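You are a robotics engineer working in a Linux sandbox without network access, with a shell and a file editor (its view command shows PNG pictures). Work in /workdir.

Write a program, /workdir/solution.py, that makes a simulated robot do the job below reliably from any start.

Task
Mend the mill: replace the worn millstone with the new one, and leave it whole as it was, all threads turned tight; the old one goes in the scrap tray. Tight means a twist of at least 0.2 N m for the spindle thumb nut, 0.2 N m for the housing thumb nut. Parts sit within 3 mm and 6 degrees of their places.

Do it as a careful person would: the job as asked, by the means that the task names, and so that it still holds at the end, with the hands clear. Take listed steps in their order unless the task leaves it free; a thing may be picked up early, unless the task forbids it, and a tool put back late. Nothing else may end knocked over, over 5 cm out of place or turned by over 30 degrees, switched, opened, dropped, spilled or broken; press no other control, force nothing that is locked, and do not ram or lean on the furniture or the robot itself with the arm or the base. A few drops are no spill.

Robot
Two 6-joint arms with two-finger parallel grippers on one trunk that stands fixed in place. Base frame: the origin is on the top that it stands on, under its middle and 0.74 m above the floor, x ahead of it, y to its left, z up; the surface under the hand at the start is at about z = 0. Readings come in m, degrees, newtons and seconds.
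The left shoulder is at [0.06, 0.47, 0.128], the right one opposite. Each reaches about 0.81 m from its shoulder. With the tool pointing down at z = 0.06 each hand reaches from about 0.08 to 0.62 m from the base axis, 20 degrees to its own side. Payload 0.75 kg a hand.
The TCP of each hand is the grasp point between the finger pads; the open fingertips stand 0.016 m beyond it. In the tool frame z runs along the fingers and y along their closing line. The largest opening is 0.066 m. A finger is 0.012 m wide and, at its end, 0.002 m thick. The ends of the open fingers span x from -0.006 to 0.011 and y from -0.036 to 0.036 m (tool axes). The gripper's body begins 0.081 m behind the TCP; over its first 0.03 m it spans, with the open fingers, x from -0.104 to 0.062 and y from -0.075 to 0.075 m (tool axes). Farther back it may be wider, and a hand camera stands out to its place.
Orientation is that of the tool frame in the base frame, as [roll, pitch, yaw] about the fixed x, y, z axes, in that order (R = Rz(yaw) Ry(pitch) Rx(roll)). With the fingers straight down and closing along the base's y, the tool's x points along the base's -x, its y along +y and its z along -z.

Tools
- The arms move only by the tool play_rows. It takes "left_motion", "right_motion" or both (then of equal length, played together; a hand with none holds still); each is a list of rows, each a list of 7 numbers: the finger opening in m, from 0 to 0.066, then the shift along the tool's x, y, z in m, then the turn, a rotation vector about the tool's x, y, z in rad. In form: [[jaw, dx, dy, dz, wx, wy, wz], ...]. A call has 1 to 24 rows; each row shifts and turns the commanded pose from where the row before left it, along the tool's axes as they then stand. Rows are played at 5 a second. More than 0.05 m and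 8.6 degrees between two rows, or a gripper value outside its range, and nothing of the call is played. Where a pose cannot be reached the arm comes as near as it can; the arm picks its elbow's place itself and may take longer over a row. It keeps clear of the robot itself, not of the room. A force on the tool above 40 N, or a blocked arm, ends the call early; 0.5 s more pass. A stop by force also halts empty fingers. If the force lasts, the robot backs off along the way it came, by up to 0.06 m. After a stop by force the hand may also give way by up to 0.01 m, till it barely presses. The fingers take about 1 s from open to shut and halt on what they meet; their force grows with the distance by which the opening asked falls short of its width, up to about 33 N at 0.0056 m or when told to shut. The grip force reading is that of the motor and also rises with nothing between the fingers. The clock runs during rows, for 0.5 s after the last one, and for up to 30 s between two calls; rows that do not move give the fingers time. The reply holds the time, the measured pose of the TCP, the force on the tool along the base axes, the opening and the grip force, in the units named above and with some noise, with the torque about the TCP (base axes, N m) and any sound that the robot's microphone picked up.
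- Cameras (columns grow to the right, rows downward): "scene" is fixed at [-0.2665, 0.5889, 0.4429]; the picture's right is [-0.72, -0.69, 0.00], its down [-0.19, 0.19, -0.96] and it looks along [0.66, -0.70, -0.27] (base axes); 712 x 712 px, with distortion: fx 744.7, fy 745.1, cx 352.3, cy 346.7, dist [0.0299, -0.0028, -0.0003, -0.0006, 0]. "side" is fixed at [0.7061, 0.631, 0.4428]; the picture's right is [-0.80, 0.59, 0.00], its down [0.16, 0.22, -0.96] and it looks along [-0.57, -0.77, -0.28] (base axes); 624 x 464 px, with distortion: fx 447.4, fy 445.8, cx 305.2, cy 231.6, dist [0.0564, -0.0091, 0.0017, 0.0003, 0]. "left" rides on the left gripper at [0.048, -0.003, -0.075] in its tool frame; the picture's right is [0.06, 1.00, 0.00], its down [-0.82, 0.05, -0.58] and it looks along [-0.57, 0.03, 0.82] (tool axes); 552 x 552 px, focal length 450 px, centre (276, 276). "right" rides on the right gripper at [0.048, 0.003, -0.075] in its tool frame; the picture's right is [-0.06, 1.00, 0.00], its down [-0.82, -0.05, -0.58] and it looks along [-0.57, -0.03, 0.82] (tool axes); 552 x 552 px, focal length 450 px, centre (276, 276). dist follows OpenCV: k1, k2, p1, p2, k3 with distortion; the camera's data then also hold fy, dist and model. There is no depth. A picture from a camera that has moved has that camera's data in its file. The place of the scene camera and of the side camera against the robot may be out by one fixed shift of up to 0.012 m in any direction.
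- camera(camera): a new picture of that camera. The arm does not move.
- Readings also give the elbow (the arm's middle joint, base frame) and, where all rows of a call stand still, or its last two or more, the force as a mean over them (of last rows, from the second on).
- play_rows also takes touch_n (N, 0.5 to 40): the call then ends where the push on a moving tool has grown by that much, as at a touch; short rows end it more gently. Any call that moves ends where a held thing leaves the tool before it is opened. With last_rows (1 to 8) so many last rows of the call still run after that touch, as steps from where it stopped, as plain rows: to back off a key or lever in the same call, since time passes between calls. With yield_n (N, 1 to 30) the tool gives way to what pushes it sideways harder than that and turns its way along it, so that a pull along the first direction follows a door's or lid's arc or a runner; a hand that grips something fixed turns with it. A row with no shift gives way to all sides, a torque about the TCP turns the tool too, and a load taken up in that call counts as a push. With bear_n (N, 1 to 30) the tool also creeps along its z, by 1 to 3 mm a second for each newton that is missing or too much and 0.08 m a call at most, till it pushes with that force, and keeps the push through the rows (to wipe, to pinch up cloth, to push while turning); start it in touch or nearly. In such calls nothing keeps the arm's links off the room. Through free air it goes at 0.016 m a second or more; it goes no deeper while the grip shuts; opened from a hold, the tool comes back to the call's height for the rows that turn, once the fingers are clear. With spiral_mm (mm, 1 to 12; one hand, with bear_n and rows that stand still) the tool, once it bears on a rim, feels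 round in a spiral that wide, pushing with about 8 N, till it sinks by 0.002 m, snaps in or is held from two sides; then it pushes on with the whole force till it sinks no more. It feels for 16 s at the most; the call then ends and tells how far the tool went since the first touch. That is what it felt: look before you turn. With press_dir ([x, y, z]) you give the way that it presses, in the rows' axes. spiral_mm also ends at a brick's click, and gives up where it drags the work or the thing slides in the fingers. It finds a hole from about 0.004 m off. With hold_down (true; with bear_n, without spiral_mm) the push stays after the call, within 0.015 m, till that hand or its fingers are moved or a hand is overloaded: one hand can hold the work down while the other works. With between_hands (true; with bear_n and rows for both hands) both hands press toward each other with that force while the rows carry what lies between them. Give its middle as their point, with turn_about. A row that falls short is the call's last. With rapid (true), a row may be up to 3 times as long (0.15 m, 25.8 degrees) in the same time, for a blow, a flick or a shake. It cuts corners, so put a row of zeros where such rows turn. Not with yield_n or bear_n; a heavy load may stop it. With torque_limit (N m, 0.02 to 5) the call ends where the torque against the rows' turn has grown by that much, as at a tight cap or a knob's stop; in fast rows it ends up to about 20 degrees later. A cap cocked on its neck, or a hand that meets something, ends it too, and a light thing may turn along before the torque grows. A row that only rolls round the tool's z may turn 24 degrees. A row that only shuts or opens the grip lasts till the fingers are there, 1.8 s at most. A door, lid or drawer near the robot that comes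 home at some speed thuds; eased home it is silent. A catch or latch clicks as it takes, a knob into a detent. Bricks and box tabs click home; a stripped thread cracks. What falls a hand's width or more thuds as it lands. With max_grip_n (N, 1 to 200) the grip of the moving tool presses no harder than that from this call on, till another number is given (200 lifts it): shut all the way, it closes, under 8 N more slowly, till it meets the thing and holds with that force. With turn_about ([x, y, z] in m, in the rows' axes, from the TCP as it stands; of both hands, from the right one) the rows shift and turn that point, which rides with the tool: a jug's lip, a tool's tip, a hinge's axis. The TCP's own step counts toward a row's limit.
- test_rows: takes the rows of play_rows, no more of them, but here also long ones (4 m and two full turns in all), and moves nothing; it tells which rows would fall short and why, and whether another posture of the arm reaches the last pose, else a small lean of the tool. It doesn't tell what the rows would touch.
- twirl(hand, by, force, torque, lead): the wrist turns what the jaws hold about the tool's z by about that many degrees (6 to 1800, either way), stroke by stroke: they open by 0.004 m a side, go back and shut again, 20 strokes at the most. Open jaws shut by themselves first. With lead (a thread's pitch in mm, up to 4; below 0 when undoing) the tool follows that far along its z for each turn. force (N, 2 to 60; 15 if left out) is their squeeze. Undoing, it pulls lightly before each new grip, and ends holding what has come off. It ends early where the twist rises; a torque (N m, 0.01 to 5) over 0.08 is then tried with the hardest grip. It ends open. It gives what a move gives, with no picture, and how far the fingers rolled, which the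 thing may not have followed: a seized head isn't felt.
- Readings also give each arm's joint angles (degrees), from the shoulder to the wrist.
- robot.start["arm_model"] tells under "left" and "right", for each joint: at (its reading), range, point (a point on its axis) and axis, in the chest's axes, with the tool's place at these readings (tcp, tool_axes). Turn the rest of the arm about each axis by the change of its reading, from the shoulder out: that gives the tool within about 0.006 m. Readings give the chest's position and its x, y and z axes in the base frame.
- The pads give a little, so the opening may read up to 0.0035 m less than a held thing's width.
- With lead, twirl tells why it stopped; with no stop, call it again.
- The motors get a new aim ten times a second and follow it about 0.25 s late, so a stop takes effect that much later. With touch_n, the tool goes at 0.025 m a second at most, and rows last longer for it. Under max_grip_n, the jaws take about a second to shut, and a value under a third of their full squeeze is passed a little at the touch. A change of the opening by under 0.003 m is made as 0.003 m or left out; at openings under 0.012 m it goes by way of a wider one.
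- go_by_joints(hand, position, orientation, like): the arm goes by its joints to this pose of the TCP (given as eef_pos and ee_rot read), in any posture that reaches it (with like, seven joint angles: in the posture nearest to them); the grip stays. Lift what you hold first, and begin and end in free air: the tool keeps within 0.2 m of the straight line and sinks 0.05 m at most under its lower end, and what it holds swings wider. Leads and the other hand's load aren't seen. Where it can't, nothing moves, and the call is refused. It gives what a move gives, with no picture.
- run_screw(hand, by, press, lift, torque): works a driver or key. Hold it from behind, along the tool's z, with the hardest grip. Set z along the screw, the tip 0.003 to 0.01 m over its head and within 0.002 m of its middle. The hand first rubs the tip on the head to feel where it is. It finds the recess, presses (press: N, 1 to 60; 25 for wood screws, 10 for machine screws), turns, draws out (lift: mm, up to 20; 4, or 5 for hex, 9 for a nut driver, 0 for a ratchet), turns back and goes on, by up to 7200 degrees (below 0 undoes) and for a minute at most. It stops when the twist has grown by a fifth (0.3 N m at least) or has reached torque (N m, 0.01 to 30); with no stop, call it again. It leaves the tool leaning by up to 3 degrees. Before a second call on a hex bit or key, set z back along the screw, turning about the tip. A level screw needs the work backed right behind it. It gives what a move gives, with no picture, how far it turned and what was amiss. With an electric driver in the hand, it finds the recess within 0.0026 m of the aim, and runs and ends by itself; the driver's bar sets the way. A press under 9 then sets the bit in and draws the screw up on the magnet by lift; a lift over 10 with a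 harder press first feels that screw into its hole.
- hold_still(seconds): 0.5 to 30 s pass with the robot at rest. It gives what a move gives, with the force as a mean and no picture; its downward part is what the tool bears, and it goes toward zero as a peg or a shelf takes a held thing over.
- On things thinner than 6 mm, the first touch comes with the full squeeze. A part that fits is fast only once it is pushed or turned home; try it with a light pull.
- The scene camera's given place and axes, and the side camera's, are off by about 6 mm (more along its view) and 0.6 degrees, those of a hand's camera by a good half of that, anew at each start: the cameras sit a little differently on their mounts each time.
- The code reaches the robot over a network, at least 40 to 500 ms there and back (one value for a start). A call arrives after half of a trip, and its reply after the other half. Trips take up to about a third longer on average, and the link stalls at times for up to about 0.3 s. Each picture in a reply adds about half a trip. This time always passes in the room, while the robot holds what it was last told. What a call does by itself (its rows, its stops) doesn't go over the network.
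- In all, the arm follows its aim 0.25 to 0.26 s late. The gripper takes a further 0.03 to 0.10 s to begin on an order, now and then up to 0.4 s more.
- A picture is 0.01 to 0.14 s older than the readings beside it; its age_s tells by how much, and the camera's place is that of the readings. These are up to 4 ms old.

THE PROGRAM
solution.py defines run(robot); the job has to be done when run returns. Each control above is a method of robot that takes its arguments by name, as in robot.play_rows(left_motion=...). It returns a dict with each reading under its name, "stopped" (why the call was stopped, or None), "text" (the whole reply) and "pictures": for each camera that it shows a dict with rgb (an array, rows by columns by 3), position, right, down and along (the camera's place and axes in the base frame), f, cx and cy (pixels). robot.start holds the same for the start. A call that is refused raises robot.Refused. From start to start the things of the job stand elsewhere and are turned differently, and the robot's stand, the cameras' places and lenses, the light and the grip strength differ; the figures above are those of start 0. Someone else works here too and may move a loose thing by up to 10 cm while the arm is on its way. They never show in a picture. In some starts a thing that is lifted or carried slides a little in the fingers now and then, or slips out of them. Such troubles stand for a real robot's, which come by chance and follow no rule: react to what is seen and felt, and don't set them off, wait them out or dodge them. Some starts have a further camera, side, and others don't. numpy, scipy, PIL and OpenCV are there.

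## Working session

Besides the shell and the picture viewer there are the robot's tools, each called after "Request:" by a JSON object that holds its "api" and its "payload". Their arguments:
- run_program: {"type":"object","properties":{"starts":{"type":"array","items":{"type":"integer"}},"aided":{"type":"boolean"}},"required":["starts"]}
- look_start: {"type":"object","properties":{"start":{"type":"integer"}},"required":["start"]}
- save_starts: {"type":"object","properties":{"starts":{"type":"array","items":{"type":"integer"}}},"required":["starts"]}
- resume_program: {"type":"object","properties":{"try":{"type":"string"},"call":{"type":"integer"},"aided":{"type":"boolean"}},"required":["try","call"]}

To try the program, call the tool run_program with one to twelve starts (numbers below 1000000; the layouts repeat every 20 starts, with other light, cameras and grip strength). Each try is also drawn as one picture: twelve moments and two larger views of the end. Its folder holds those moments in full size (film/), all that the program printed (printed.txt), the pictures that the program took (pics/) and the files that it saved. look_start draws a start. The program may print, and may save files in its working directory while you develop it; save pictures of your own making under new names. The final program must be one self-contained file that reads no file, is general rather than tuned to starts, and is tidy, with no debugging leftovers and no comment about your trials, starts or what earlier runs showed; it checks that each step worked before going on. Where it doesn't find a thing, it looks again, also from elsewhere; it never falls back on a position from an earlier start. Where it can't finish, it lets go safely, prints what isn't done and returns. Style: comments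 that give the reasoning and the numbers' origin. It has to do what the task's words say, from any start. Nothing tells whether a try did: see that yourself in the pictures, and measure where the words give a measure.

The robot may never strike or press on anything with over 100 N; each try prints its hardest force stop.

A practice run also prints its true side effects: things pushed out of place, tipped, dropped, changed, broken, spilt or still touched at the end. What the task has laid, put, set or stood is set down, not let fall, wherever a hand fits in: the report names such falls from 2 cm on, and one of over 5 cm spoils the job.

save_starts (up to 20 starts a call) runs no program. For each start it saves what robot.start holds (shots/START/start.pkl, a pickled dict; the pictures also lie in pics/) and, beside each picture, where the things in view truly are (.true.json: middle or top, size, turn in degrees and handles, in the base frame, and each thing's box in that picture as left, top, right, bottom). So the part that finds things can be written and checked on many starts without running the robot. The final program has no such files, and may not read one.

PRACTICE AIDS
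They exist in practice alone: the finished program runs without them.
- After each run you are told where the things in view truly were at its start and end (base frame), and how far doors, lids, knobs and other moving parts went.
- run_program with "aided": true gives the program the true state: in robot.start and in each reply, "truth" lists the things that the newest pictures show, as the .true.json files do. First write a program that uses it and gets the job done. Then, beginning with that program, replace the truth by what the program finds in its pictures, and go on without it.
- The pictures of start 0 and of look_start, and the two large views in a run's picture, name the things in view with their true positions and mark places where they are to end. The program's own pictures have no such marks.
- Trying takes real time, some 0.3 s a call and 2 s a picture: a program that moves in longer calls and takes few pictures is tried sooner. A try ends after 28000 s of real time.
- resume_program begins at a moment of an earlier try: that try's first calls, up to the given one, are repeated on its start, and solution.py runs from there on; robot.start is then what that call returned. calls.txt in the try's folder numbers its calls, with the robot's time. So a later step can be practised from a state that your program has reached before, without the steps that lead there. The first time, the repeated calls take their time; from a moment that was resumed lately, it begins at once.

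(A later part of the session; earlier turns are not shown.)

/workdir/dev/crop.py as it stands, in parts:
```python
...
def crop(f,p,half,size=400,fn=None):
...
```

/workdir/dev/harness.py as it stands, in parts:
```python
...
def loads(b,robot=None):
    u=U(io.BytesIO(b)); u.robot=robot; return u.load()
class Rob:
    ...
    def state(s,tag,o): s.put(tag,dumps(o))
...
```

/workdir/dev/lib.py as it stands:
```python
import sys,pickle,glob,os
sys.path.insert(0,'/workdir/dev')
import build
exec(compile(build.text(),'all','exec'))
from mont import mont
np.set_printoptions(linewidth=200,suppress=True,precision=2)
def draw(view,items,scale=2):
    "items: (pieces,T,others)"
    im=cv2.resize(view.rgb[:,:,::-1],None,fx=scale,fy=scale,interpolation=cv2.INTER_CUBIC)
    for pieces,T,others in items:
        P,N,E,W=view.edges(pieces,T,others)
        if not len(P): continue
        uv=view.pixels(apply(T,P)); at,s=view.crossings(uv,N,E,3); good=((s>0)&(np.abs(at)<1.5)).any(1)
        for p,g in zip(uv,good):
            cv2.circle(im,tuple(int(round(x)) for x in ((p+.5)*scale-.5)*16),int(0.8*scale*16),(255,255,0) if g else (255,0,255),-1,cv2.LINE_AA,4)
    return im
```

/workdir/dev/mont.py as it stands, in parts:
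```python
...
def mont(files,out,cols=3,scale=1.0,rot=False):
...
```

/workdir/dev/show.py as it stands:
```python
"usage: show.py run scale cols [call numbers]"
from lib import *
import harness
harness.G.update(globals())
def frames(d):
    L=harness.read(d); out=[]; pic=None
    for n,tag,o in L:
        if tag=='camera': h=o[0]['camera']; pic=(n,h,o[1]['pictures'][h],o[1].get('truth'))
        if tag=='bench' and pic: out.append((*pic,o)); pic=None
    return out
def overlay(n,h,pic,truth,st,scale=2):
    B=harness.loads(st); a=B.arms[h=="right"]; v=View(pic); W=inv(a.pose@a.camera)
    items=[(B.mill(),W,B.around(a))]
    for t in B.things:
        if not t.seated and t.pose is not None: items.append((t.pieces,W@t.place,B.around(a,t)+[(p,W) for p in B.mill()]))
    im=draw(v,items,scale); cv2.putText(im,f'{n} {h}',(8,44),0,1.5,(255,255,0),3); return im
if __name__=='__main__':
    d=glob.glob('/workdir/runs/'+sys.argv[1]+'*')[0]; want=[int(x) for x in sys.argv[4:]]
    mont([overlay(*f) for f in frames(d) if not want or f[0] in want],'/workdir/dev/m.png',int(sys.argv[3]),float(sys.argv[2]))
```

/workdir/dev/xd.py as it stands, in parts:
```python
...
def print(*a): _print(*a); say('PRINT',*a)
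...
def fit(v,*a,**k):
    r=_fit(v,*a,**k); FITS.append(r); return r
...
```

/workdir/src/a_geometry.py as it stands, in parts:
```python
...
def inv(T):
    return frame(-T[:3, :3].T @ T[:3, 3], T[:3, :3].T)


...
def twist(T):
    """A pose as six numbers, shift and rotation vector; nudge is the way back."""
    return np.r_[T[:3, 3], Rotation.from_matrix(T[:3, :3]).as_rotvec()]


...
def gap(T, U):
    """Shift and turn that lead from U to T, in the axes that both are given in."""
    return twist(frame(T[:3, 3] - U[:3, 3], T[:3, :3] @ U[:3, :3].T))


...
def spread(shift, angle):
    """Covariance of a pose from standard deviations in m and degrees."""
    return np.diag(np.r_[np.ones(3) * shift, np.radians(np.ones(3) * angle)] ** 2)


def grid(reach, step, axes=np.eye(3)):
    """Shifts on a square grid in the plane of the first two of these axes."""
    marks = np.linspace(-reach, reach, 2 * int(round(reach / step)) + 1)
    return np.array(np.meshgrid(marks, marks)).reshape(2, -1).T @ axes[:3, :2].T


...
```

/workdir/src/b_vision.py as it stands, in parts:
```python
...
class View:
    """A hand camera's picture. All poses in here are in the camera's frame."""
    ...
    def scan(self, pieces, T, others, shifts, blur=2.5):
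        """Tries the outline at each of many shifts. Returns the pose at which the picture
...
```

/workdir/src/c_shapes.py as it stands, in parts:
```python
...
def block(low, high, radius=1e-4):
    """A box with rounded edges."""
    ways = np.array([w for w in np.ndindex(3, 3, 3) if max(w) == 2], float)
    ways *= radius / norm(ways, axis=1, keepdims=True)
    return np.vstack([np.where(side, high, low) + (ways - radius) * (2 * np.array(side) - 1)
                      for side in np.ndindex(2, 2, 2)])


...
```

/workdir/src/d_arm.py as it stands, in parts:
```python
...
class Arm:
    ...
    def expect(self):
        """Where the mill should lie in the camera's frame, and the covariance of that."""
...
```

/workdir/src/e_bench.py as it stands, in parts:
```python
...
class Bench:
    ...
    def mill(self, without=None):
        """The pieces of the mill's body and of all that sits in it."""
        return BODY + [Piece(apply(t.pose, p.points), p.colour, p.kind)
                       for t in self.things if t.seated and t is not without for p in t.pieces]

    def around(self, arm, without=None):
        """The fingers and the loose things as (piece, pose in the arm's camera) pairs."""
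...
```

View /workdir/dev/m1.png

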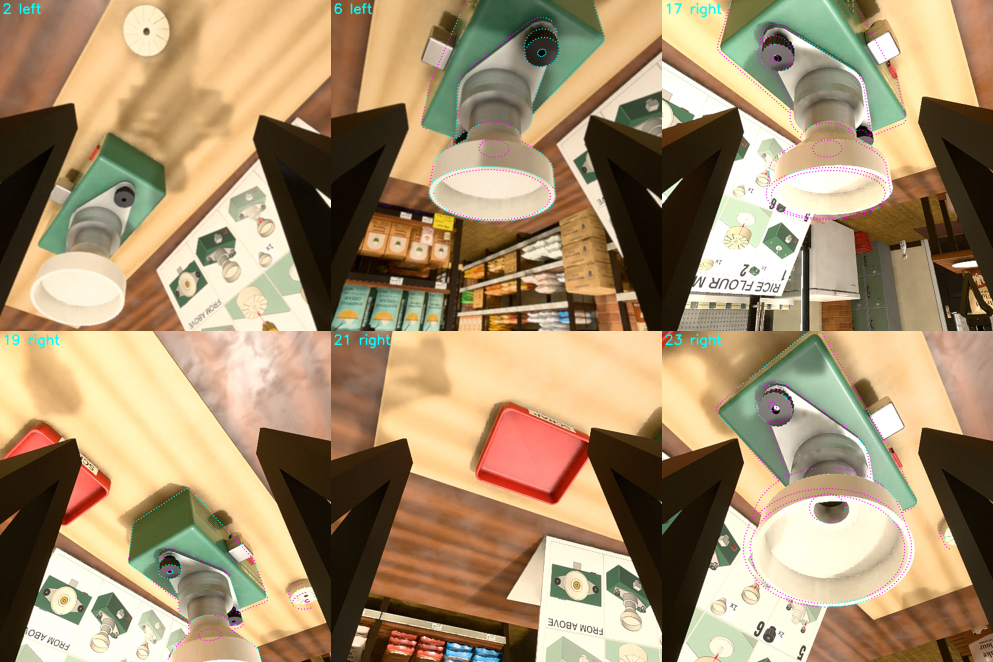

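View /workdir/dev/m.png

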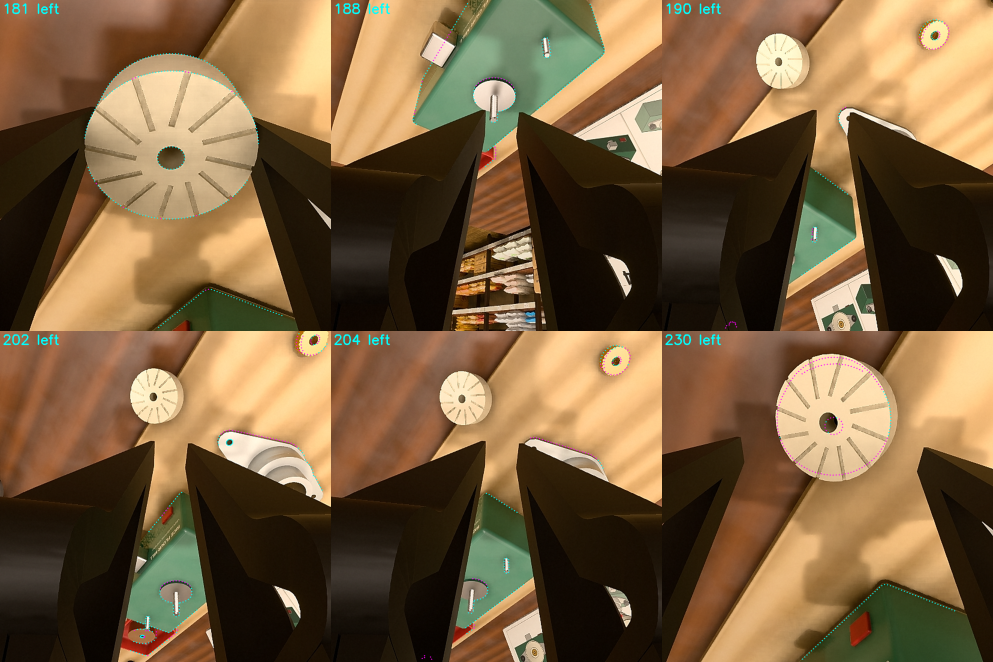

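```bash
cd /workdir/dev; python3 show.py 011_start43 1.0 2 4 15; sed -n '32,60p' ../runs/011_start43/log.txt | cut -c1-150; grep -h 'search_mill' ../runs/011_start*/log.txt | cut -c1-100 | head -60
```

```text
[23 44s r75] search scrap tray None [([0.385, -0.265, 0.028], -90.0, 0)]
[24 46s r77] go r [-132.  -72.  260.] err [ 2.2 -0.2  0.7  0.2 -0.3 -0.6] F [2.2, 5.5, 2.0] 0.0659   
[25 46s r79] look r False 0.32 126 [ 0. -0. -0. -0. -0. -0.]
[25 46s r79] search scrap tray None [([0.385, -0.265, 0.028], -90.0, 0)]
[26 49s r82] go r [ 45. -57. 260.] err [-2.  -0.6 -0.1  0.2  0.1  0.2] F [-8.8, -11.2, -6.6] 0.0659   
[27 49s r83] look r False 0.39 143 [-0. -0. -0. -0.  0. -0.]
[27 49s r83] search scrap tray None [([0.385, -0.265, 0.028], -90.0, 0)]
[28 53s r86] go r [-146. -244.  260.] err [ 1.4 -1.1  0.6  0.1 -0.1 -0.5] F [4.1, 3.2, 3.2] 0.0659   
[29 53s r88] look r True 0.52 159 [-0.5 -0.1  0.   0.2  0.1  0. ]
[29 53s r88] search scrap tray None [([0.385, -0.265, 0.028], -90.0, 0)]
[30 56s r90] go r [  32. -221.  260.] err [ 0.1  1.8 -2.  -0.7  0.1  0.3] F [-6.4, -4.3, -4.6] 0.0659   
[31 56s r91] look r True 0.78 39 [-0.3 -1.5 -0.5 -0.2  0.  -0.1]
[31 56s r93] search scrap tray [  70.7 -230.    15.     0.8    0. ] [([0.385, -0.265, 0.028], -90.0, 0)]
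[31 56s r93] STEP 1 take_off ['funnel']
[31 56s r93] choose funnel right 34 0
[32 60s r97] go r [ 27. -40. 277.] err [-1.4 -0.2  1.   0.2  0.2  0.3] F [-8.1, -11.6, -7.7] 0.034   
[33 60s r99] look r False 0.39 94 [ 0.1  0.2  0.1  0.1 -0.  -0. ]
[33 60s r99] PRINT Trouble: the mill is not where it was.
[34 64s r103] go r [ -26. -406.  278.] err [-1.7 -0.2  1.  -0.2 -0.4  0.1] F [4.6, 1.8, 2.9] 0.02   
[35 68s r106] go l [-59. 115. 260.] err [ 2.4  2.  -0.1 -0.1 -0.2  0.2] F [-2.2, 6.4, -5.5] 0.0659   
[36 68s r108] look l True 0.59 320 [ 0.2 -0.4 -0.1  0.1  0.   0. ]
[37 71s r110] go l [-118.  254.  260.] err [-0.4 -0.5  1.6 -0.2  0.3  0.1] F [2.4, -7.0, 3.4] 0.0659   
[38 71s r111] look l True 0.69 207 [-0.3  0.4  0.4 -0.  -0.   0. ]
[38 71s r111] sight new stone [-83.3 246.8  14.2] -1.0 0.92 [([0.23, 0.212, 0.024], 96.0, 0)]
[38 71s r111] sight scrap tray [  71.9 -226.1   14.7] -1.1 0.0 [([0.385, -0.265, 0.028], -90.0, 0)]
[38 71s r112] search scrap tray [  70.7 -230.    15.     0.8    0. ] [([0.385, -0.265, 0.028], -90.0, 0)]
[39 74s r114] go l [ -3. 321. 260.] err [ 0.2  0.3 -3.1  0.4 -0.1  0.1] F [-6.0, 4.0, -4.8] 0.0659   
[40 74s r116] look l False 0.0 0 [ 0.1 -0.1 -0.1 -0.  -0.   0. ]
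[41 76s r118] go l [-15. 472. 257.] err [-1.6  0.2  2.  -0.1 -0.1 -0.2] F [5.4, -1.5, 4.1] 0.0659   
[2 3s r9] search_mill True 1 [318.1  63.7  -0.2] [0.81 0.81 0.81 0.57 0.81 0.81]
[11 21s r36] search_mill True 1 [316.6  63.   -0.2] [0.8  0.8  0.8  0.8  0.79 0.8 ]
[2 3s r7] search_mill True 1 [325.3  62.6   0.2] [0.72 0.72 0.72 0.73 0.72 0.73]
[11 18s r34] search_mill True 1 [328.4  60.2   0.5] [0.73 0.73 0.73 0.72 0.73 0.73]
[2 3s r12] search_mill False 1 [0. 0. 0.] [0.99 0.58 0.57 0.57 0.57 0.58]
[4 8s r21] search_mill True 2 [309.9 -29.9  -0.4] [0.64 0.65 0.64 0.64 0.65 0.63]
[13 24s r46] search_mill False 1 [0. 0. 0.] [0.95 0.59 0.6  0.6  0.59 0.36]
[15 29s r53] search_mill True 2 [313.4 -38.5  -0.1] [0.6  0.59 0.6  0.59 0.61 0.59]
[45 82s r128] search_mill True 3 [311.5 -32.7  -0.6] [0.6  0.6  0.6  0.6  0.61 0.46]
[65 117s r177] search_mill True 3 [311.2 -32.2  -0.7] [0.6  0.61 0.61 0.6  0.22 0.48]
[85 152s r223] search_mill True 3 [311.  -31.7  -0.8] [0.65 0.65 0.65 0.65 0.25 0.5 ]
[105 189s r272] search_mill True 3 [311.6 -31.3  -0.8] [0.62 0.62 0.62 0.62 0.25 0.48]
[125 224s r320] search_mill True 3 [311.8 -31.   -0.8] [0.65 0.65 0.65 0.65 0.27 0.49]
[3 6s r10] search_mill True 1 [317.7 -32.9  -0.1] [0.65 0.66 0.66 0.67 0.65 0.66]
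[12 22s r38] search_mill True 1 [312.2 -34.3  -0.2] [0.72 0.72 0.72 0.72 0.71 0.72]
[2 3s r12] search_mill True 1 [327.6 -28.9   0.1] [0.63 0.63 0.64 0.62 0.64 0.62]
[11 20s r39] search_mill True 1 [321.9 -42.5   0.2] [0.75 0.75 0.75 0.75 0.75 0.75]
[2 3s r10] search_mill True 1 [322.1  67.1   0.1] [0.77 0.77 0.77 0.77 0.77 0.77]
[11 21s r37] search_mill True 1 [321.8  58.    0.2] [0.76 0.76 0.76 0.75 0.76 0.76]
[2 3s r12] search_mill True 1 [328.8 -26.5  -0.2] [0.66 0.65 0.65 0.66 0.66 0.65]
[11 22s r42] search_mill True 1 [304.9 -29.8  -0.2] [0.7  0.69 0.69 0.69 0.46 0.69]
[2 3s r13] search_mill True 1 [305.5 -37.5  -0.5] [0.73 0.74 0.73 0.74 0.75 0.74]
[11 19s r38] search_mill True 1 [307.7 -30.2  -0.1] [0.71 0.71 0.72 0.71 0.51 0.72]
[2 3s r7] search_mill True 1 [348.5 -17.7   0.4] [0.67 0.67 0.67 0.66 0.68 0.67]
[11 20s r36] search_mill True 1 [311.  -32.2  -0.1] [0.78 0.78 0.77 0.78 0.52 0.78]
[2 3s r8] search_mill True 1 [315.   55.7   0.4] [0.8  0.8  0.8  0.8  0.81 0.8 ]
[11 18s r37] search_mill True 1 [318.4  72.5   0.2] [0.79 0.79 0.79 0.79 0.79 0.79]
[2 3s r11] search_mill True 1 [317.4  63.9   0.2] [0.8 0.8 0.8 0.8 0.8 0.8]
[11 19s r34] search_mill True 1 [325.2  58.7   0.3] [0.73 0.73 0.73 0.73 0.73 0.73]
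[2 3s r7] search_mill True 1 [326.8 -26.3   0.5] [0.7 0.7 0.7 0.7 0.7 0.7]
[11 20s r39] search_mill True 1 [316.6 -36.4  -0.3] [0.75 0.75 0.76 0.75 0.75 0.75]
```

View /workdir/dev/m.png

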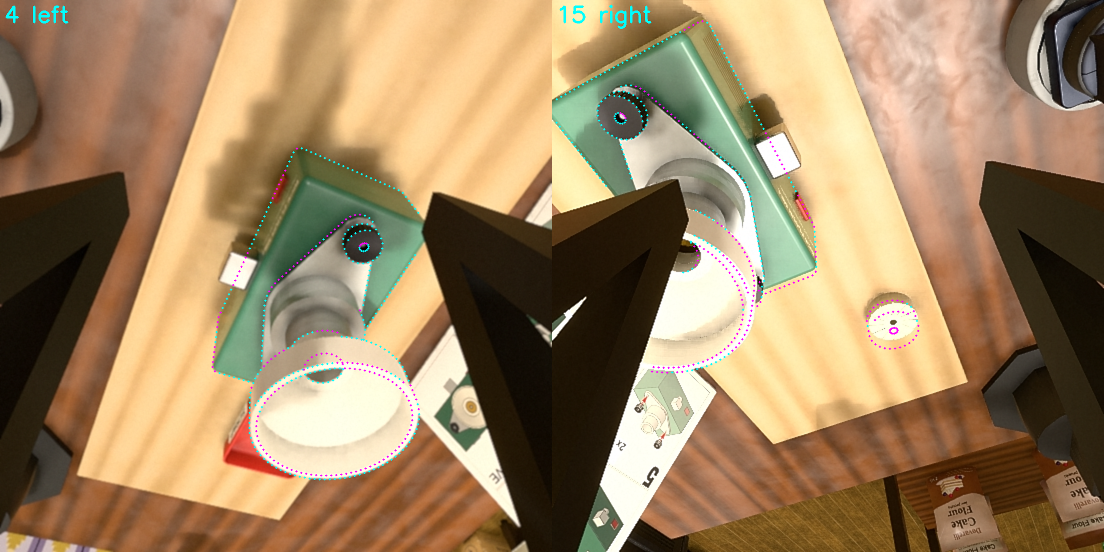

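```bash
cd /workdir/dev; cat ba2.py; cat t15.py; du -sh ../runs; df -h /workdir | tail -1
```

```text
from show import *
D=dict(bx=0.0545,by=0.0996,bz0=0.016,br=0.0066,fl=0.0222,spr=0.0039,str=0.003,stz=0.119,pr=0.0399,pe=0.0132,dr=0.0362,dz=0.0356,nr=0.0254,ni=0.0177,eh=0.004,
 so=0.017,fz0=0.0217,fz1=0.0499,fr=0.0504,fi=0.0464,th=0.012,tz=0.024,hr=0.0077,hz=0.0092,kr=0.0132,kh=0.0032,shz=0.006,skr=0.0132,skh=0.004,sr=0.028,sh=0.0043,tx=0.05,ty=0.06,tr=0.01,tb=0.002)
def shapes(D):
    g=type('G',(),D)
    return dict(body=[Piece(block((-g.bx,-g.by,g.bz0),(g.bx,g.by,0.099),g.br),'green'),Piece(rod(g.fl,0.099,0.103),'steel'),Piece(lathe((g.spr,0.103),(g.spr,0.133),(0.0028,0.135)),'steel')]+[Piece(lathe((g.str,0.099),(g.str,g.stz-0.0015),(0.0022,g.stz),y=y),'steel') for y in(STUD,-STUD)],
    housing=[Piece(np.vstack([rod(g.pr,0,0.006),rod(g.pe,0,0.006,STUD),rod(g.pe,0,0.006,-STUD)]),'grey'),Piece(rod(g.dr,0.006,g.dz),'grey'),Piece(rod(g.nr,g.dz,0.062),'grey'),Piece(ring(g.ni,0.062),'grey','hole')]+[Piece(ring(g.eh,0.006,y),'grey','hole') for y in(STUD,-STUD)],
    funnel=[Piece(rod(g.so,0,0.012),'white'),Piece(rod(g.nr,0.012,g.fz0),'white'),Piece(lathe((g.nr,g.fz0),(g.fr,g.fz1),(g.fr,0.072)),'white'),Piece(ring(g.fr,0.072),'white','face'),Piece(ring(g.fi,0.072),'white','hole')],
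    nut=[Piece(rod(g.hr,0,g.hz),'black'),Piece(rod(g.kr,g.hz,0.02),'black'),Piece(ring(g.kr,0.02),'black','face'),Piece(ring(g.kh,0.02),'black','hole')],
    snut=[Piece(rod(g.hr,0,g.shz),'brass'),Piece(rod(g.skr,g.shz,0.018),'brass'),Piece(ring(g.skr,0.018),'brass','face'),Piece(ring(g.skh,0.018),'brass','hole')],
    worn=[Piece(rod(g.sr,0,0.02),'worn'),Piece(ring(g.sr,0.02),'worn','face'),Piece(ring(g.sh,0.02),'worn','hole')],
    tray=[Piece(np.vstack([block((-g.tx,-g.ty,0),(g.tx,g.ty,0.1),g.tr)*(1,1,0)+(0,0,0.028),block((-g.tx+g.tb,-g.ty+g.tb,0),(g.tx-g.tb,g.ty-g.tb,0.1),g.tr)*(1,1,0)]),'red')])
key={'funnel':'funnel','housing nut':'nut','housing':'housing','spindle nut':'snut','worn stone':'worn'}
items=[]
for d in('005_start0','008_start0'):
    for n,h,pic,truth,st in frames('/workdir/runs/'+d):
        if d[2]=='5' and n>39: continue
        B=harness.loads(st); a=getattr(B,h); v=View(pic); W=inv(a.pose@a.camera)
        parts=[('body',np.eye(4))]+[(key[t.name],t.seat) for t in B.things if t.seated]
        if n<186 or d[2]=='5': parts.append(('tray',frame((0.07,-0.23,0.014))))
        items.append(dict(v=v,T=W,parts=parts,others=B.around(a),n=n))
        if a.held and n not in(18,): items.append(dict(v=v,T=inv(a.camera)@a.held.pose,parts=[(key[a.held.name],np.eye(4))],others=B.around(a,a.held)+[(p,W) for p in B.mill()],n=-n))
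def build(S,parts): return [Piece(apply(U,p.points),p.colour,p.kind) for k,U in parts for p in S[k]]
names=list(D)
for it_ in range(3):
    S=shapes(D); S2={k:shapes({**D,k:D[k]+1e-4}) for k in names}
    H=np.eye(len(D))/0.002**2; b=np.zeros(len(D)); tot=[]
    for it in items:
        v=it['v']; pcs=build(S,it['parts']); doubt=spread(0.001,0.4) if it['n']>0 else spread(0.002,2)
        T,_,share,count=v.fit(pcs,it['T'],doubt,it['others'],reaches=(10,6,4,3) if it_==0 else (4,3))
        if share<0.4 or count<30: continue
        it['T']=T; tot.append(share); rows=[];res=[];ws=[]
        flat=[(k,U,j) for k,U in it['parts'] for j in range(len(S[k]))]
        P,N,E,Wt=v.edges([Piece(p.points,p.colour,p.kind,i+1) for i,p in enumerate(pcs)],T,it['others']); own=Wt.astype(int)-1
        X=apply(T,P); uv=v.pixels(X); at,s=v.crossings(uv,N,E,6); tr=np.sqrt(np.minimum(s/0.3,1))/(1+(at/(2 if it_ else 3))**2)**2; m=np.arange(len(P)),tr.argmax(1)
        push=(np.c_[N,-(N*X[:,:2]).sum(1)/X[:,2]]*v.f/X[:,2:])@T[:3,:3]; Jp=np.c_[push,np.cross(P,push)]; Jd=np.zeros((len(P),len(D)))
        for i,(k,U,j) in enumerate(flat):
            sel=own==i
            if not sel.any(): continue
            u0=(v.pixels(apply(T@U,S[k][j].points))@N[sel].T).max(0)
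            for c,nm in enumerate(names):
                if not np.array_equal(S2[nm][k][j].points,S[k][j].points): Jd[sel,c]=((v.pixels(apply(T@U,S2[nm][k][j].points))@N[sel].T).max(0)-u0)/1e-4
        w=tr[m]/2; r=at[m]; A=Jp.T@(Jp*w[:,None])+np.linalg.inv(doubt); C=Jp.T@(Jd*w[:,None])
        H+=Jd.T@(Jd*w[:,None])-C.T@np.linalg.solve(A,C); b+=Jd.T@(w*r)-C.T@np.linalg.solve(A,Jp.T@(w*r))
    x=np.linalg.solve(H,b); sd=np.sqrt(np.diag(np.linalg.inv(H)))
    for c,nm in enumerate(names): D[nm]+=x[c]
    print(len(tot),np.mean(tot))
print(' '.join(f'{nm}={D[nm]*1e3:.2f}({sd[c]*1e3:.2f})' for c,nm in enumerate(names)))
from lib import *
import time
for st in map(int,sys.argv[1:]):
    L=pickle.load(open(f'/workdir/runs/003_start{st}/log.pkl','rb')); S=L[0][4]
    class R:
        start=S
        def camera(camera): return R.pic
    B=Bench(R); B.board=np.eye(4)
    for a in B.arms:
        first=True; res={'new':[],'scr':[]}
        for i,(k,hh,p,Rm,r) in enumerate(L):
            if k!='pic' or hh!=a.hand: continue
            a.note(L[i-1][4]); R.pic=r
            if first: first=B.search_mill(a,B.picture(a)) is None
            v=B.look(a)
            for th in (B.new,B.tray):
                B.search(v,th)
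                if th.pose is not None: res[th.name[:3]].append(tuple(int(x) for x in np.round(np.r_[th.pose[:2,3]*1e3,np.degrees(wrap(heading(th.pose),np.pi))])))
                th.leave(None)
            T=v.world@frame((0.07,-0.23,0.014)); uv=v.pixels(apply(T,grid(0.04,0.01)))
            if v.inside(uv).all(): res.setdefault('red',[]).append(tuple(np.round(np.percentile(v.sample(uv[None])[0,:,1],[30,70]),2).tolist()))
        print(st,a.hand,res,flush=True)
2.9G	../runs
/dev/vda        252G  4.5G   77G   6% /
```

```bash
cd /workdir/dev; cat > t17.py <<'E'
from show import *
from crop import crop
ims=[]
for run in ('011_start40','011_start44','011_start51','011_start46'):
    F=frames('/workdir/runs/'+run)
    for f in F:
        B=harness.loads(f[4])
        if B.funnel.seated and f[0]>16 and len(ims)%3<2 and f[0]<30: ims.append(overlay(*f))
    ims.append(overlay(*F[-1]))
mont(ims[:6],'m.png',3,0.9)
E
python3 t17.py
```

```text
(no output)
```

View /workdir/dev/m.png

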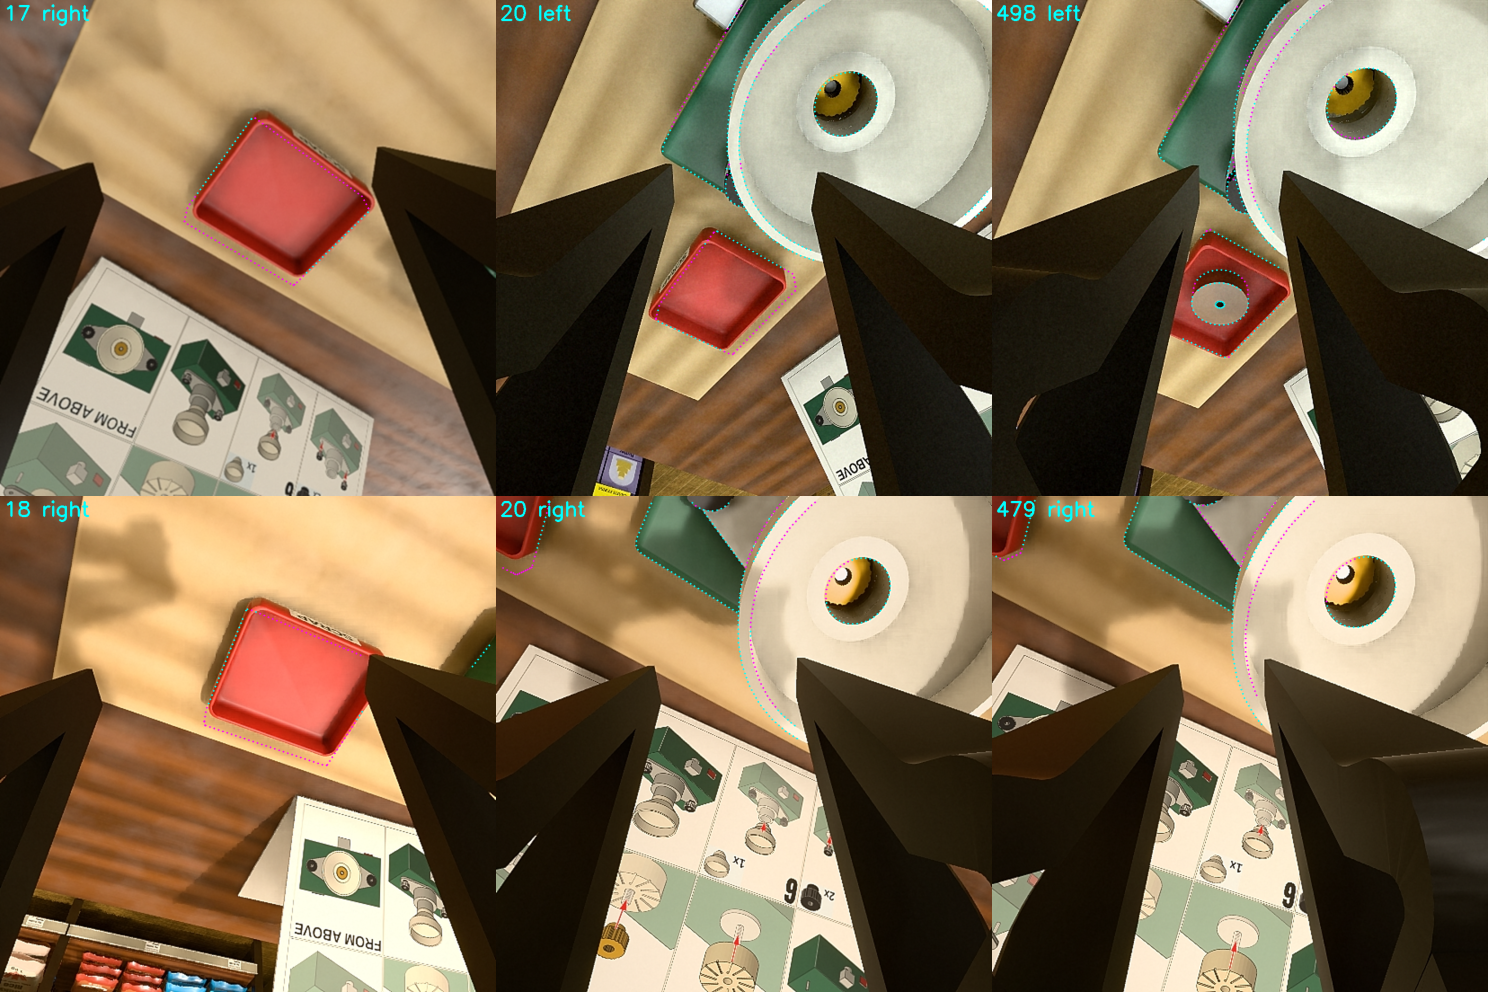

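```bash
cd /workdir/dev; cat > t18.py <<'E'
from show import *
def err(T,U):
    d=gap(T,U); return np.r_[d[:3]*1e3,np.degrees(d[3:])]
for run,hand in (('011_start43','right'),('011_start43','left'),('011_start45','left')):
  for n,h,pic,truth,st in frames('/workdir/runs/'+run):
    if h!=hand or n>48: continue
    B=harness.loads(st); a=B.arms[h=='right']; v=View(pic)
    if not a.sees_mill and abs(a.base[0,3])<0.01: continue
    prior,doubt=a.expect(); pieces,others=B.mill(),B.around(a)
    best=max((v.fit(pieces,v.scan(pieces,prior,others,grid(r,0.0015))[0] if r else prior,spread(0.01,2),others,prior,(24,18,12,8,4,3,3)) for r in (0,0.02)),key=lambda f:f[2])
    print(n,h,round(best[2],2),best[3],np.round(twist(inv(prior)@best[0])*np.r_[[1e3]*3,[57.3]*3],1),'sd fit',np.round(np.sqrt(np.diag(best[1]))*np.r_[[1e3]*3,[57.3]*3],1),'sd prior',np.round(np.sqrt(np.diag(doubt))*np.r_[[1e3]*3,[57.3]*3],1), np.round(np.degrees(a.state[:6]),1))
E
python3 t18.py
```

```text
15 right 0.59 213 [ 0.5 -0.  -0.  -0.  -0.3 -0. ] sd fit [0.5 0.3 0.9 0.2 0.2 0.2] sd prior [0.8 1.2 0.9 0.2 0.2 0.2] [-0.3 -0.2 -0.1  3.4  0.1  0.2]
17 right 0.55 290 [-1.6 -1.  -5.  -1.6  0.1  0.3] sd fit [0.3 0.4 0.2 0.1 0.1 0.2] sd prior [3.1 4.6 2.9 0.6 0.9 0.4] [-0.3 -0.2 -0.1  3.4  0.1  0.2]
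19 right 0.72 222 [ 1.5  0.5 -4.7 -1.4  0.2  0.3] sd fit [0.5 0.6 0.5 0.2 0.2 0.2] sd prior [0.7 0.8 1.  0.2 0.2 0.2] [-0.2  0.3 -1.   3.6  0.3  0.5]
21 right 0.0 0 [0. 0. 0. 0. 0. 0.] sd fit [10. 10. 10.  2.  2.  2.] sd prior [2.3 2.6 2.3 0.3 0.3 0.3] [-0.2  0.3 -1.   3.6  0.3  0.5]
23 right 0.55 357 [ 0.6  4.4 -4.  -0.8 -0.2  0.2] sd fit [0.3 0.2 0.2 0.1 0.1 0.2] sd prior [1.8 1.7 1.4 0.3 0.3 0.3] [-0.2  0.3 -1.   3.6  0.3  0.5]
25 right 0.64 245 [ 1.2 -1.1 -1.3 -1.6 -0.3 -0.1] sd fit [0.3 0.3 0.3 0.1 0.1 0.2] sd prior [1.8 1.7 1.4 0.3 0.3 0.3] [-0.2  0.3 -1.   3.6  0.3  0.5]
27 right 0.69 251 [-1.5  0.9 -2.2 -1.6  0.   0.3] sd fit [0.3 0.4 0.3 0.1 0.1 0.2] sd prior [1.9 2.4 1.9 0.3 0.3 0.3] [-0.2  0.3 -1.   3.6  0.3  0.5]
29 right 0.74 222 [ 1.6  0.4 -4.4 -1.4  0.2  0.2] sd fit [0.6 0.7 0.5 0.2 0.3 0.3] sd prior [0.7 0.7 0.9 0.2 0.2 0.2] [-0.2  0.3 -1.   3.7  0.2  0.4]
31 right 0.84 43 [-0.5  2.8 -5.3  0.2 -0.2  0.1] sd fit [2.  1.7 3.5 1.9 1.6 0.8] sd prior [1.3 0.7 1.5 0.3 0.3 0.3] [-0.2  0.4 -1.1  3.5  0.1  0.1]
33 right 0.65 157 [-1.4 -1.  -2.6 -1.5 -0.   0.1] sd fit [0.6 0.5 0.4 0.1 0.2 0.3] sd prior [1.9 1.8 1.6 0.3 0.3 0.3] [-0.2  0.4 -1.1  3.5  0.1  0.1]
43 right 0.52 173 [-0.4  0.4 -1.8 -1.1  0.1  0.2] sd fit [0.5 0.5 0.3 0.2 0.2 0.3] sd prior [1.9 1.7 1.2 0.3 0.3 0.3] [-0.2  0.4 -1.1  3.5  0.1  0.1]
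45 right 0.6 143 [ 0.8 -2.6 -1.4 -1.2  0.2 -1. ] sd fit [0.9 0.6 0.8 0.2 0.3 0.5] sd prior [0.9 0.8 1.  0.3 0.2 0.6] [-0.2  0.4 -1.   3.6  0.   0.1]
47 right 0.51 167 [ 0.7 -0.3 -1.5 -1.   0.1 -0.9] sd fit [0.5 0.6 0.3 0.2 0.2 0.3] sd prior [2.2 1.9 1.2 0.3 0.3 0.6] [-0.2  0.4 -1.   3.6  0.   0.1]
4 left 0.63 277 [-0.  -0.2  0.1 -0.1  0.  -0. ] sd fit [0.5 0.5 0.4 0.2 0.1 0.3] sd prior [1.5 0.6 0.6 0.2 0.2 0.3] [ 0.2  0.3  0.6 -2.   2.8 -0.2]
6 left 0.6 323 [ 0.1 -0.2  0.  -0.1 -0.   0. ] sd fit [0.3 0.4 0.2 0.1 0.1 0.2] sd prior [0.4 0.5 0.3 0.1 0.1 0.2] [ 0.1  0.7  0.  -2.1  3.3 -1.1]
8 left 0.72 216 [ 0.6 -1.2 -1.3  0.1  0.2 -0.2] sd fit [0.6 0.7 0.6 0.2 0.2 0.3] sd prior [0.6 0.7 0.5 0.1 0.1 0.2] [-0.   0.9 -0.3 -2.1  3.2 -1.2]
10 left 0.0 0 [0. 0. 0. 0. 0. 0.] sd fit [10. 10. 10.  2.  2.  2.] sd prior [2.2 2.  1.9 0.3 0.3 0.3] [-0.   0.9 -0.3 -2.1  3.2 -1.2]
36 left 0.59 318 [ 0.  -0.   0.1 -0.  -0.  -0. ] sd fit [0.3 0.4 0.2 0.1 0.1 0.2] sd prior [0.4 0.4 0.3 0.1 0.1 0.1] [ 0.   0.9 -0.3 -2.1  3.3 -1.2]
38 left 0.73 217 [ 0.7 -1.4 -1.5  0.2  0.2 -0.2] sd fit [0.6 0.7 0.6 0.2 0.2 0.3] sd prior [0.5 0.7 0.5 0.1 0.1 0.2] [-0.   1.  -0.4 -2.1  3.3 -1.3]
40 left 0.0 0 [0. 0. 0. 0. 0. 0.] sd fit [10. 10. 10.  2.  2.  2.] sd prior [2.1 1.8 1.8 0.2 0.2 0.2] [-0.   1.  -0.4 -2.1  3.3 -1.3]
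2 left 0.62 246 [-0.1  0.   0.  -0.   0.  -0. ] sd fit [0.6 0.6 0.6 0.2 0.2 0.3] sd prior [0.7 0.7 0.7 0.2 0.2 0.4] [ 0.  -0.1 -0.1 -0.4 -0.4 -0.1]
4 left 0.62 329 [-0.2  0.3  0.1  0.1  0.  -0.1] sd fit [0.3 0.4 0.2 0.1 0.1 0.2] sd prior [0.5 0.7 0.3 0.1 0.1 0.2] [-0.1  0.3 -0.2 -0.1 -0.7 -2.3]
6 left 0.74 225 [ 0.5 -0.6 -1.2  0.3  0.1 -0.1] sd fit [0.5 0.7 0.5 0.2 0.2 0.3] sd prior [0.5 0.6 0.5 0.2 0.1 0.2] [-0.6  0.7 -0.7 -0.1 -0.7 -2.4]
8 left 0.0 0 [0. 0. 0. 0. 0. 0.] sd fit [10. 10. 10.  2.  2.  2.] sd prior [2.3 2.1 1.8 0.3 0.3 0.3] [-0.6  0.7 -0.7 -0.1 -0.7 -2.4]
37 left 0.91 314 [-0.1  0.6 -0.2  0.3  0.1  0. ] sd fit [0.3 0.2 0.2 0.1 0.2 0.1] sd prior [0.3 0.4 0.3 0.2 0.1 0.1] [-0.8  0.2 -0.1 -0.  -0.7 -2.4]
39 left 0.88 320 [-0.   0.3 -0.1  0.2  0.   0. ] sd fit [0.2 0.2 0.1 0.1 0.1 0.1] sd prior [0.3 0.3 0.2 0.1 0.1 0.1] [-0.8  0.2 -0.2  0.  -0.6 -2.4]
```

```bash
cd /workdir/dev; cat > t19.py <<'E'
from show import *
from crop import crop
ims=[]
pts=block((-0.0765,-0.013,0.034),(-0.0545,0.013,0.05))[::26]
pts=np.vstack([pts[i]+(pts[j]-pts[i])*t for i in range(8) for j in range(i) if (np.abs(pts[i]-pts[j])>1e-3).sum()==1 for t in np.linspace(0,1,8)])
for run,ns in (('011_start40',(4,6,13,15)),('011_start44',(5,7,14,16)),('011_start51',(4,6,13,15))):
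    for f in frames('/workdir/runs/'+run):
        if f[0] in ns: ims.append(crop(f,(-0.065,0,0.05),0.04,fn=pts))
mont(ims,'m.png',4,300/552)
E
python3 t19.py
```

```text
Traceback (most recent call last):
  File "/workdir/dev/t19.py", line 5, in <module>
    pts=np.vstack([pts[i]+(pts[j]-pts[i])*t for i in range(8) for j in range(i) if (np.abs(pts[i]-pts[j])>1e-3).sum()==1 for t in np.linspace(0,1,8)])
                                                                                           ~~~^^^
IndexError: index 6 is out of bounds for axis 0 with size 6
```

View /workdir/dev/m.png

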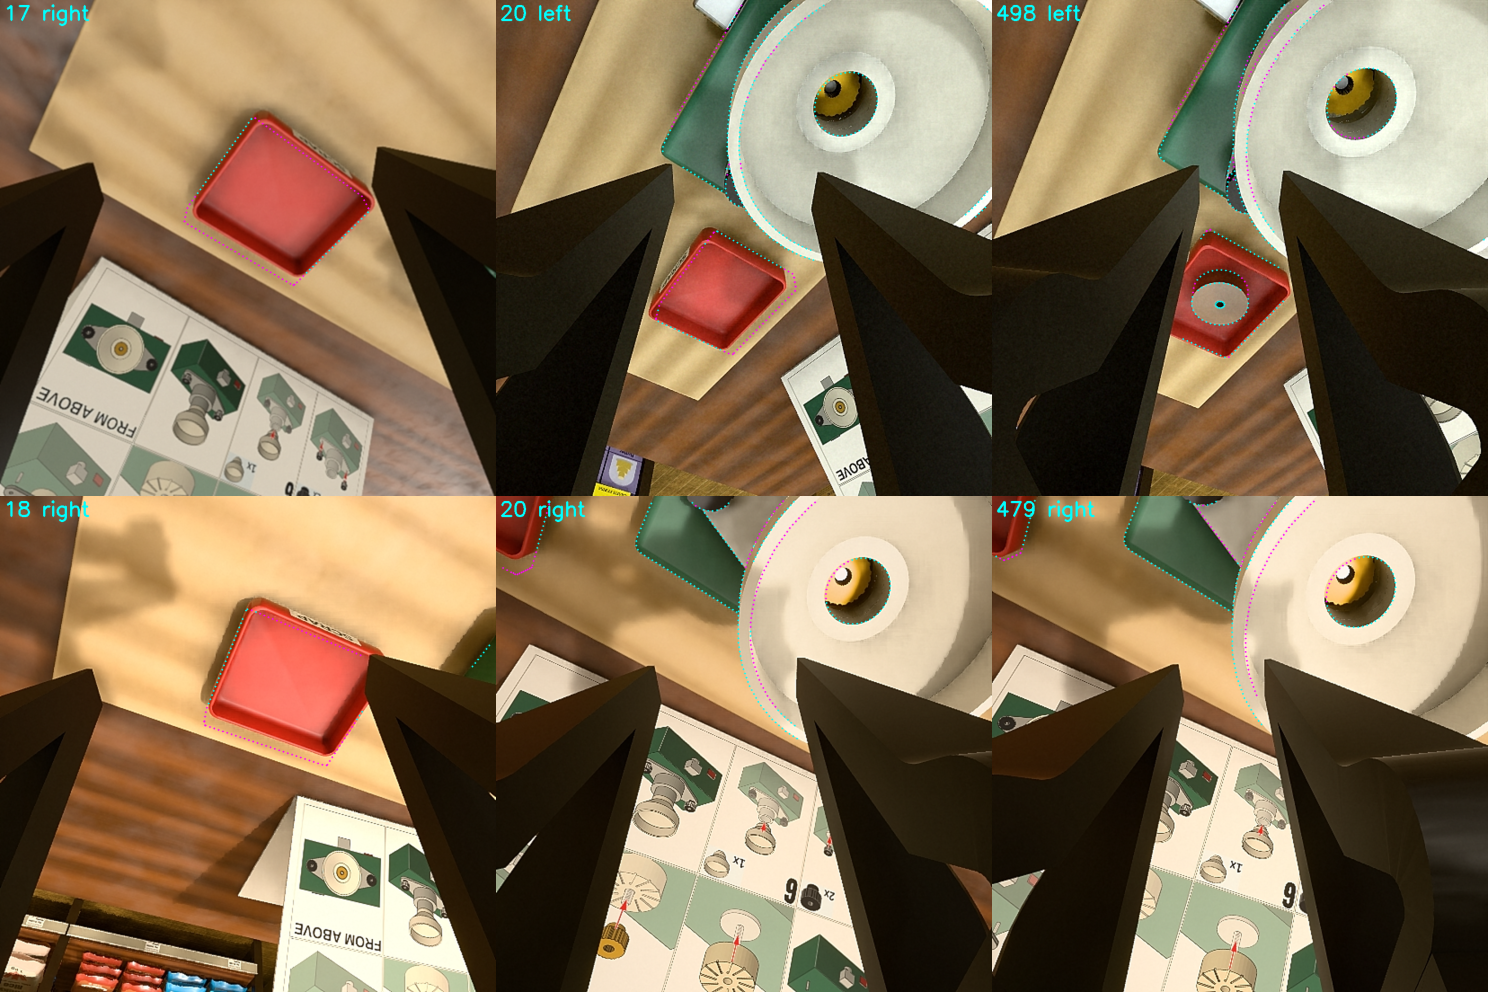

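```bash
cd /workdir/dev; sed -i 's/^pts=block.*/pts=np.array(list(itertools.product((-0.0765,-0.0545),(-0.013,0.013),(0.034,0.05))))/' t19.py; python3 t19.py
```

```text
(no output)
```

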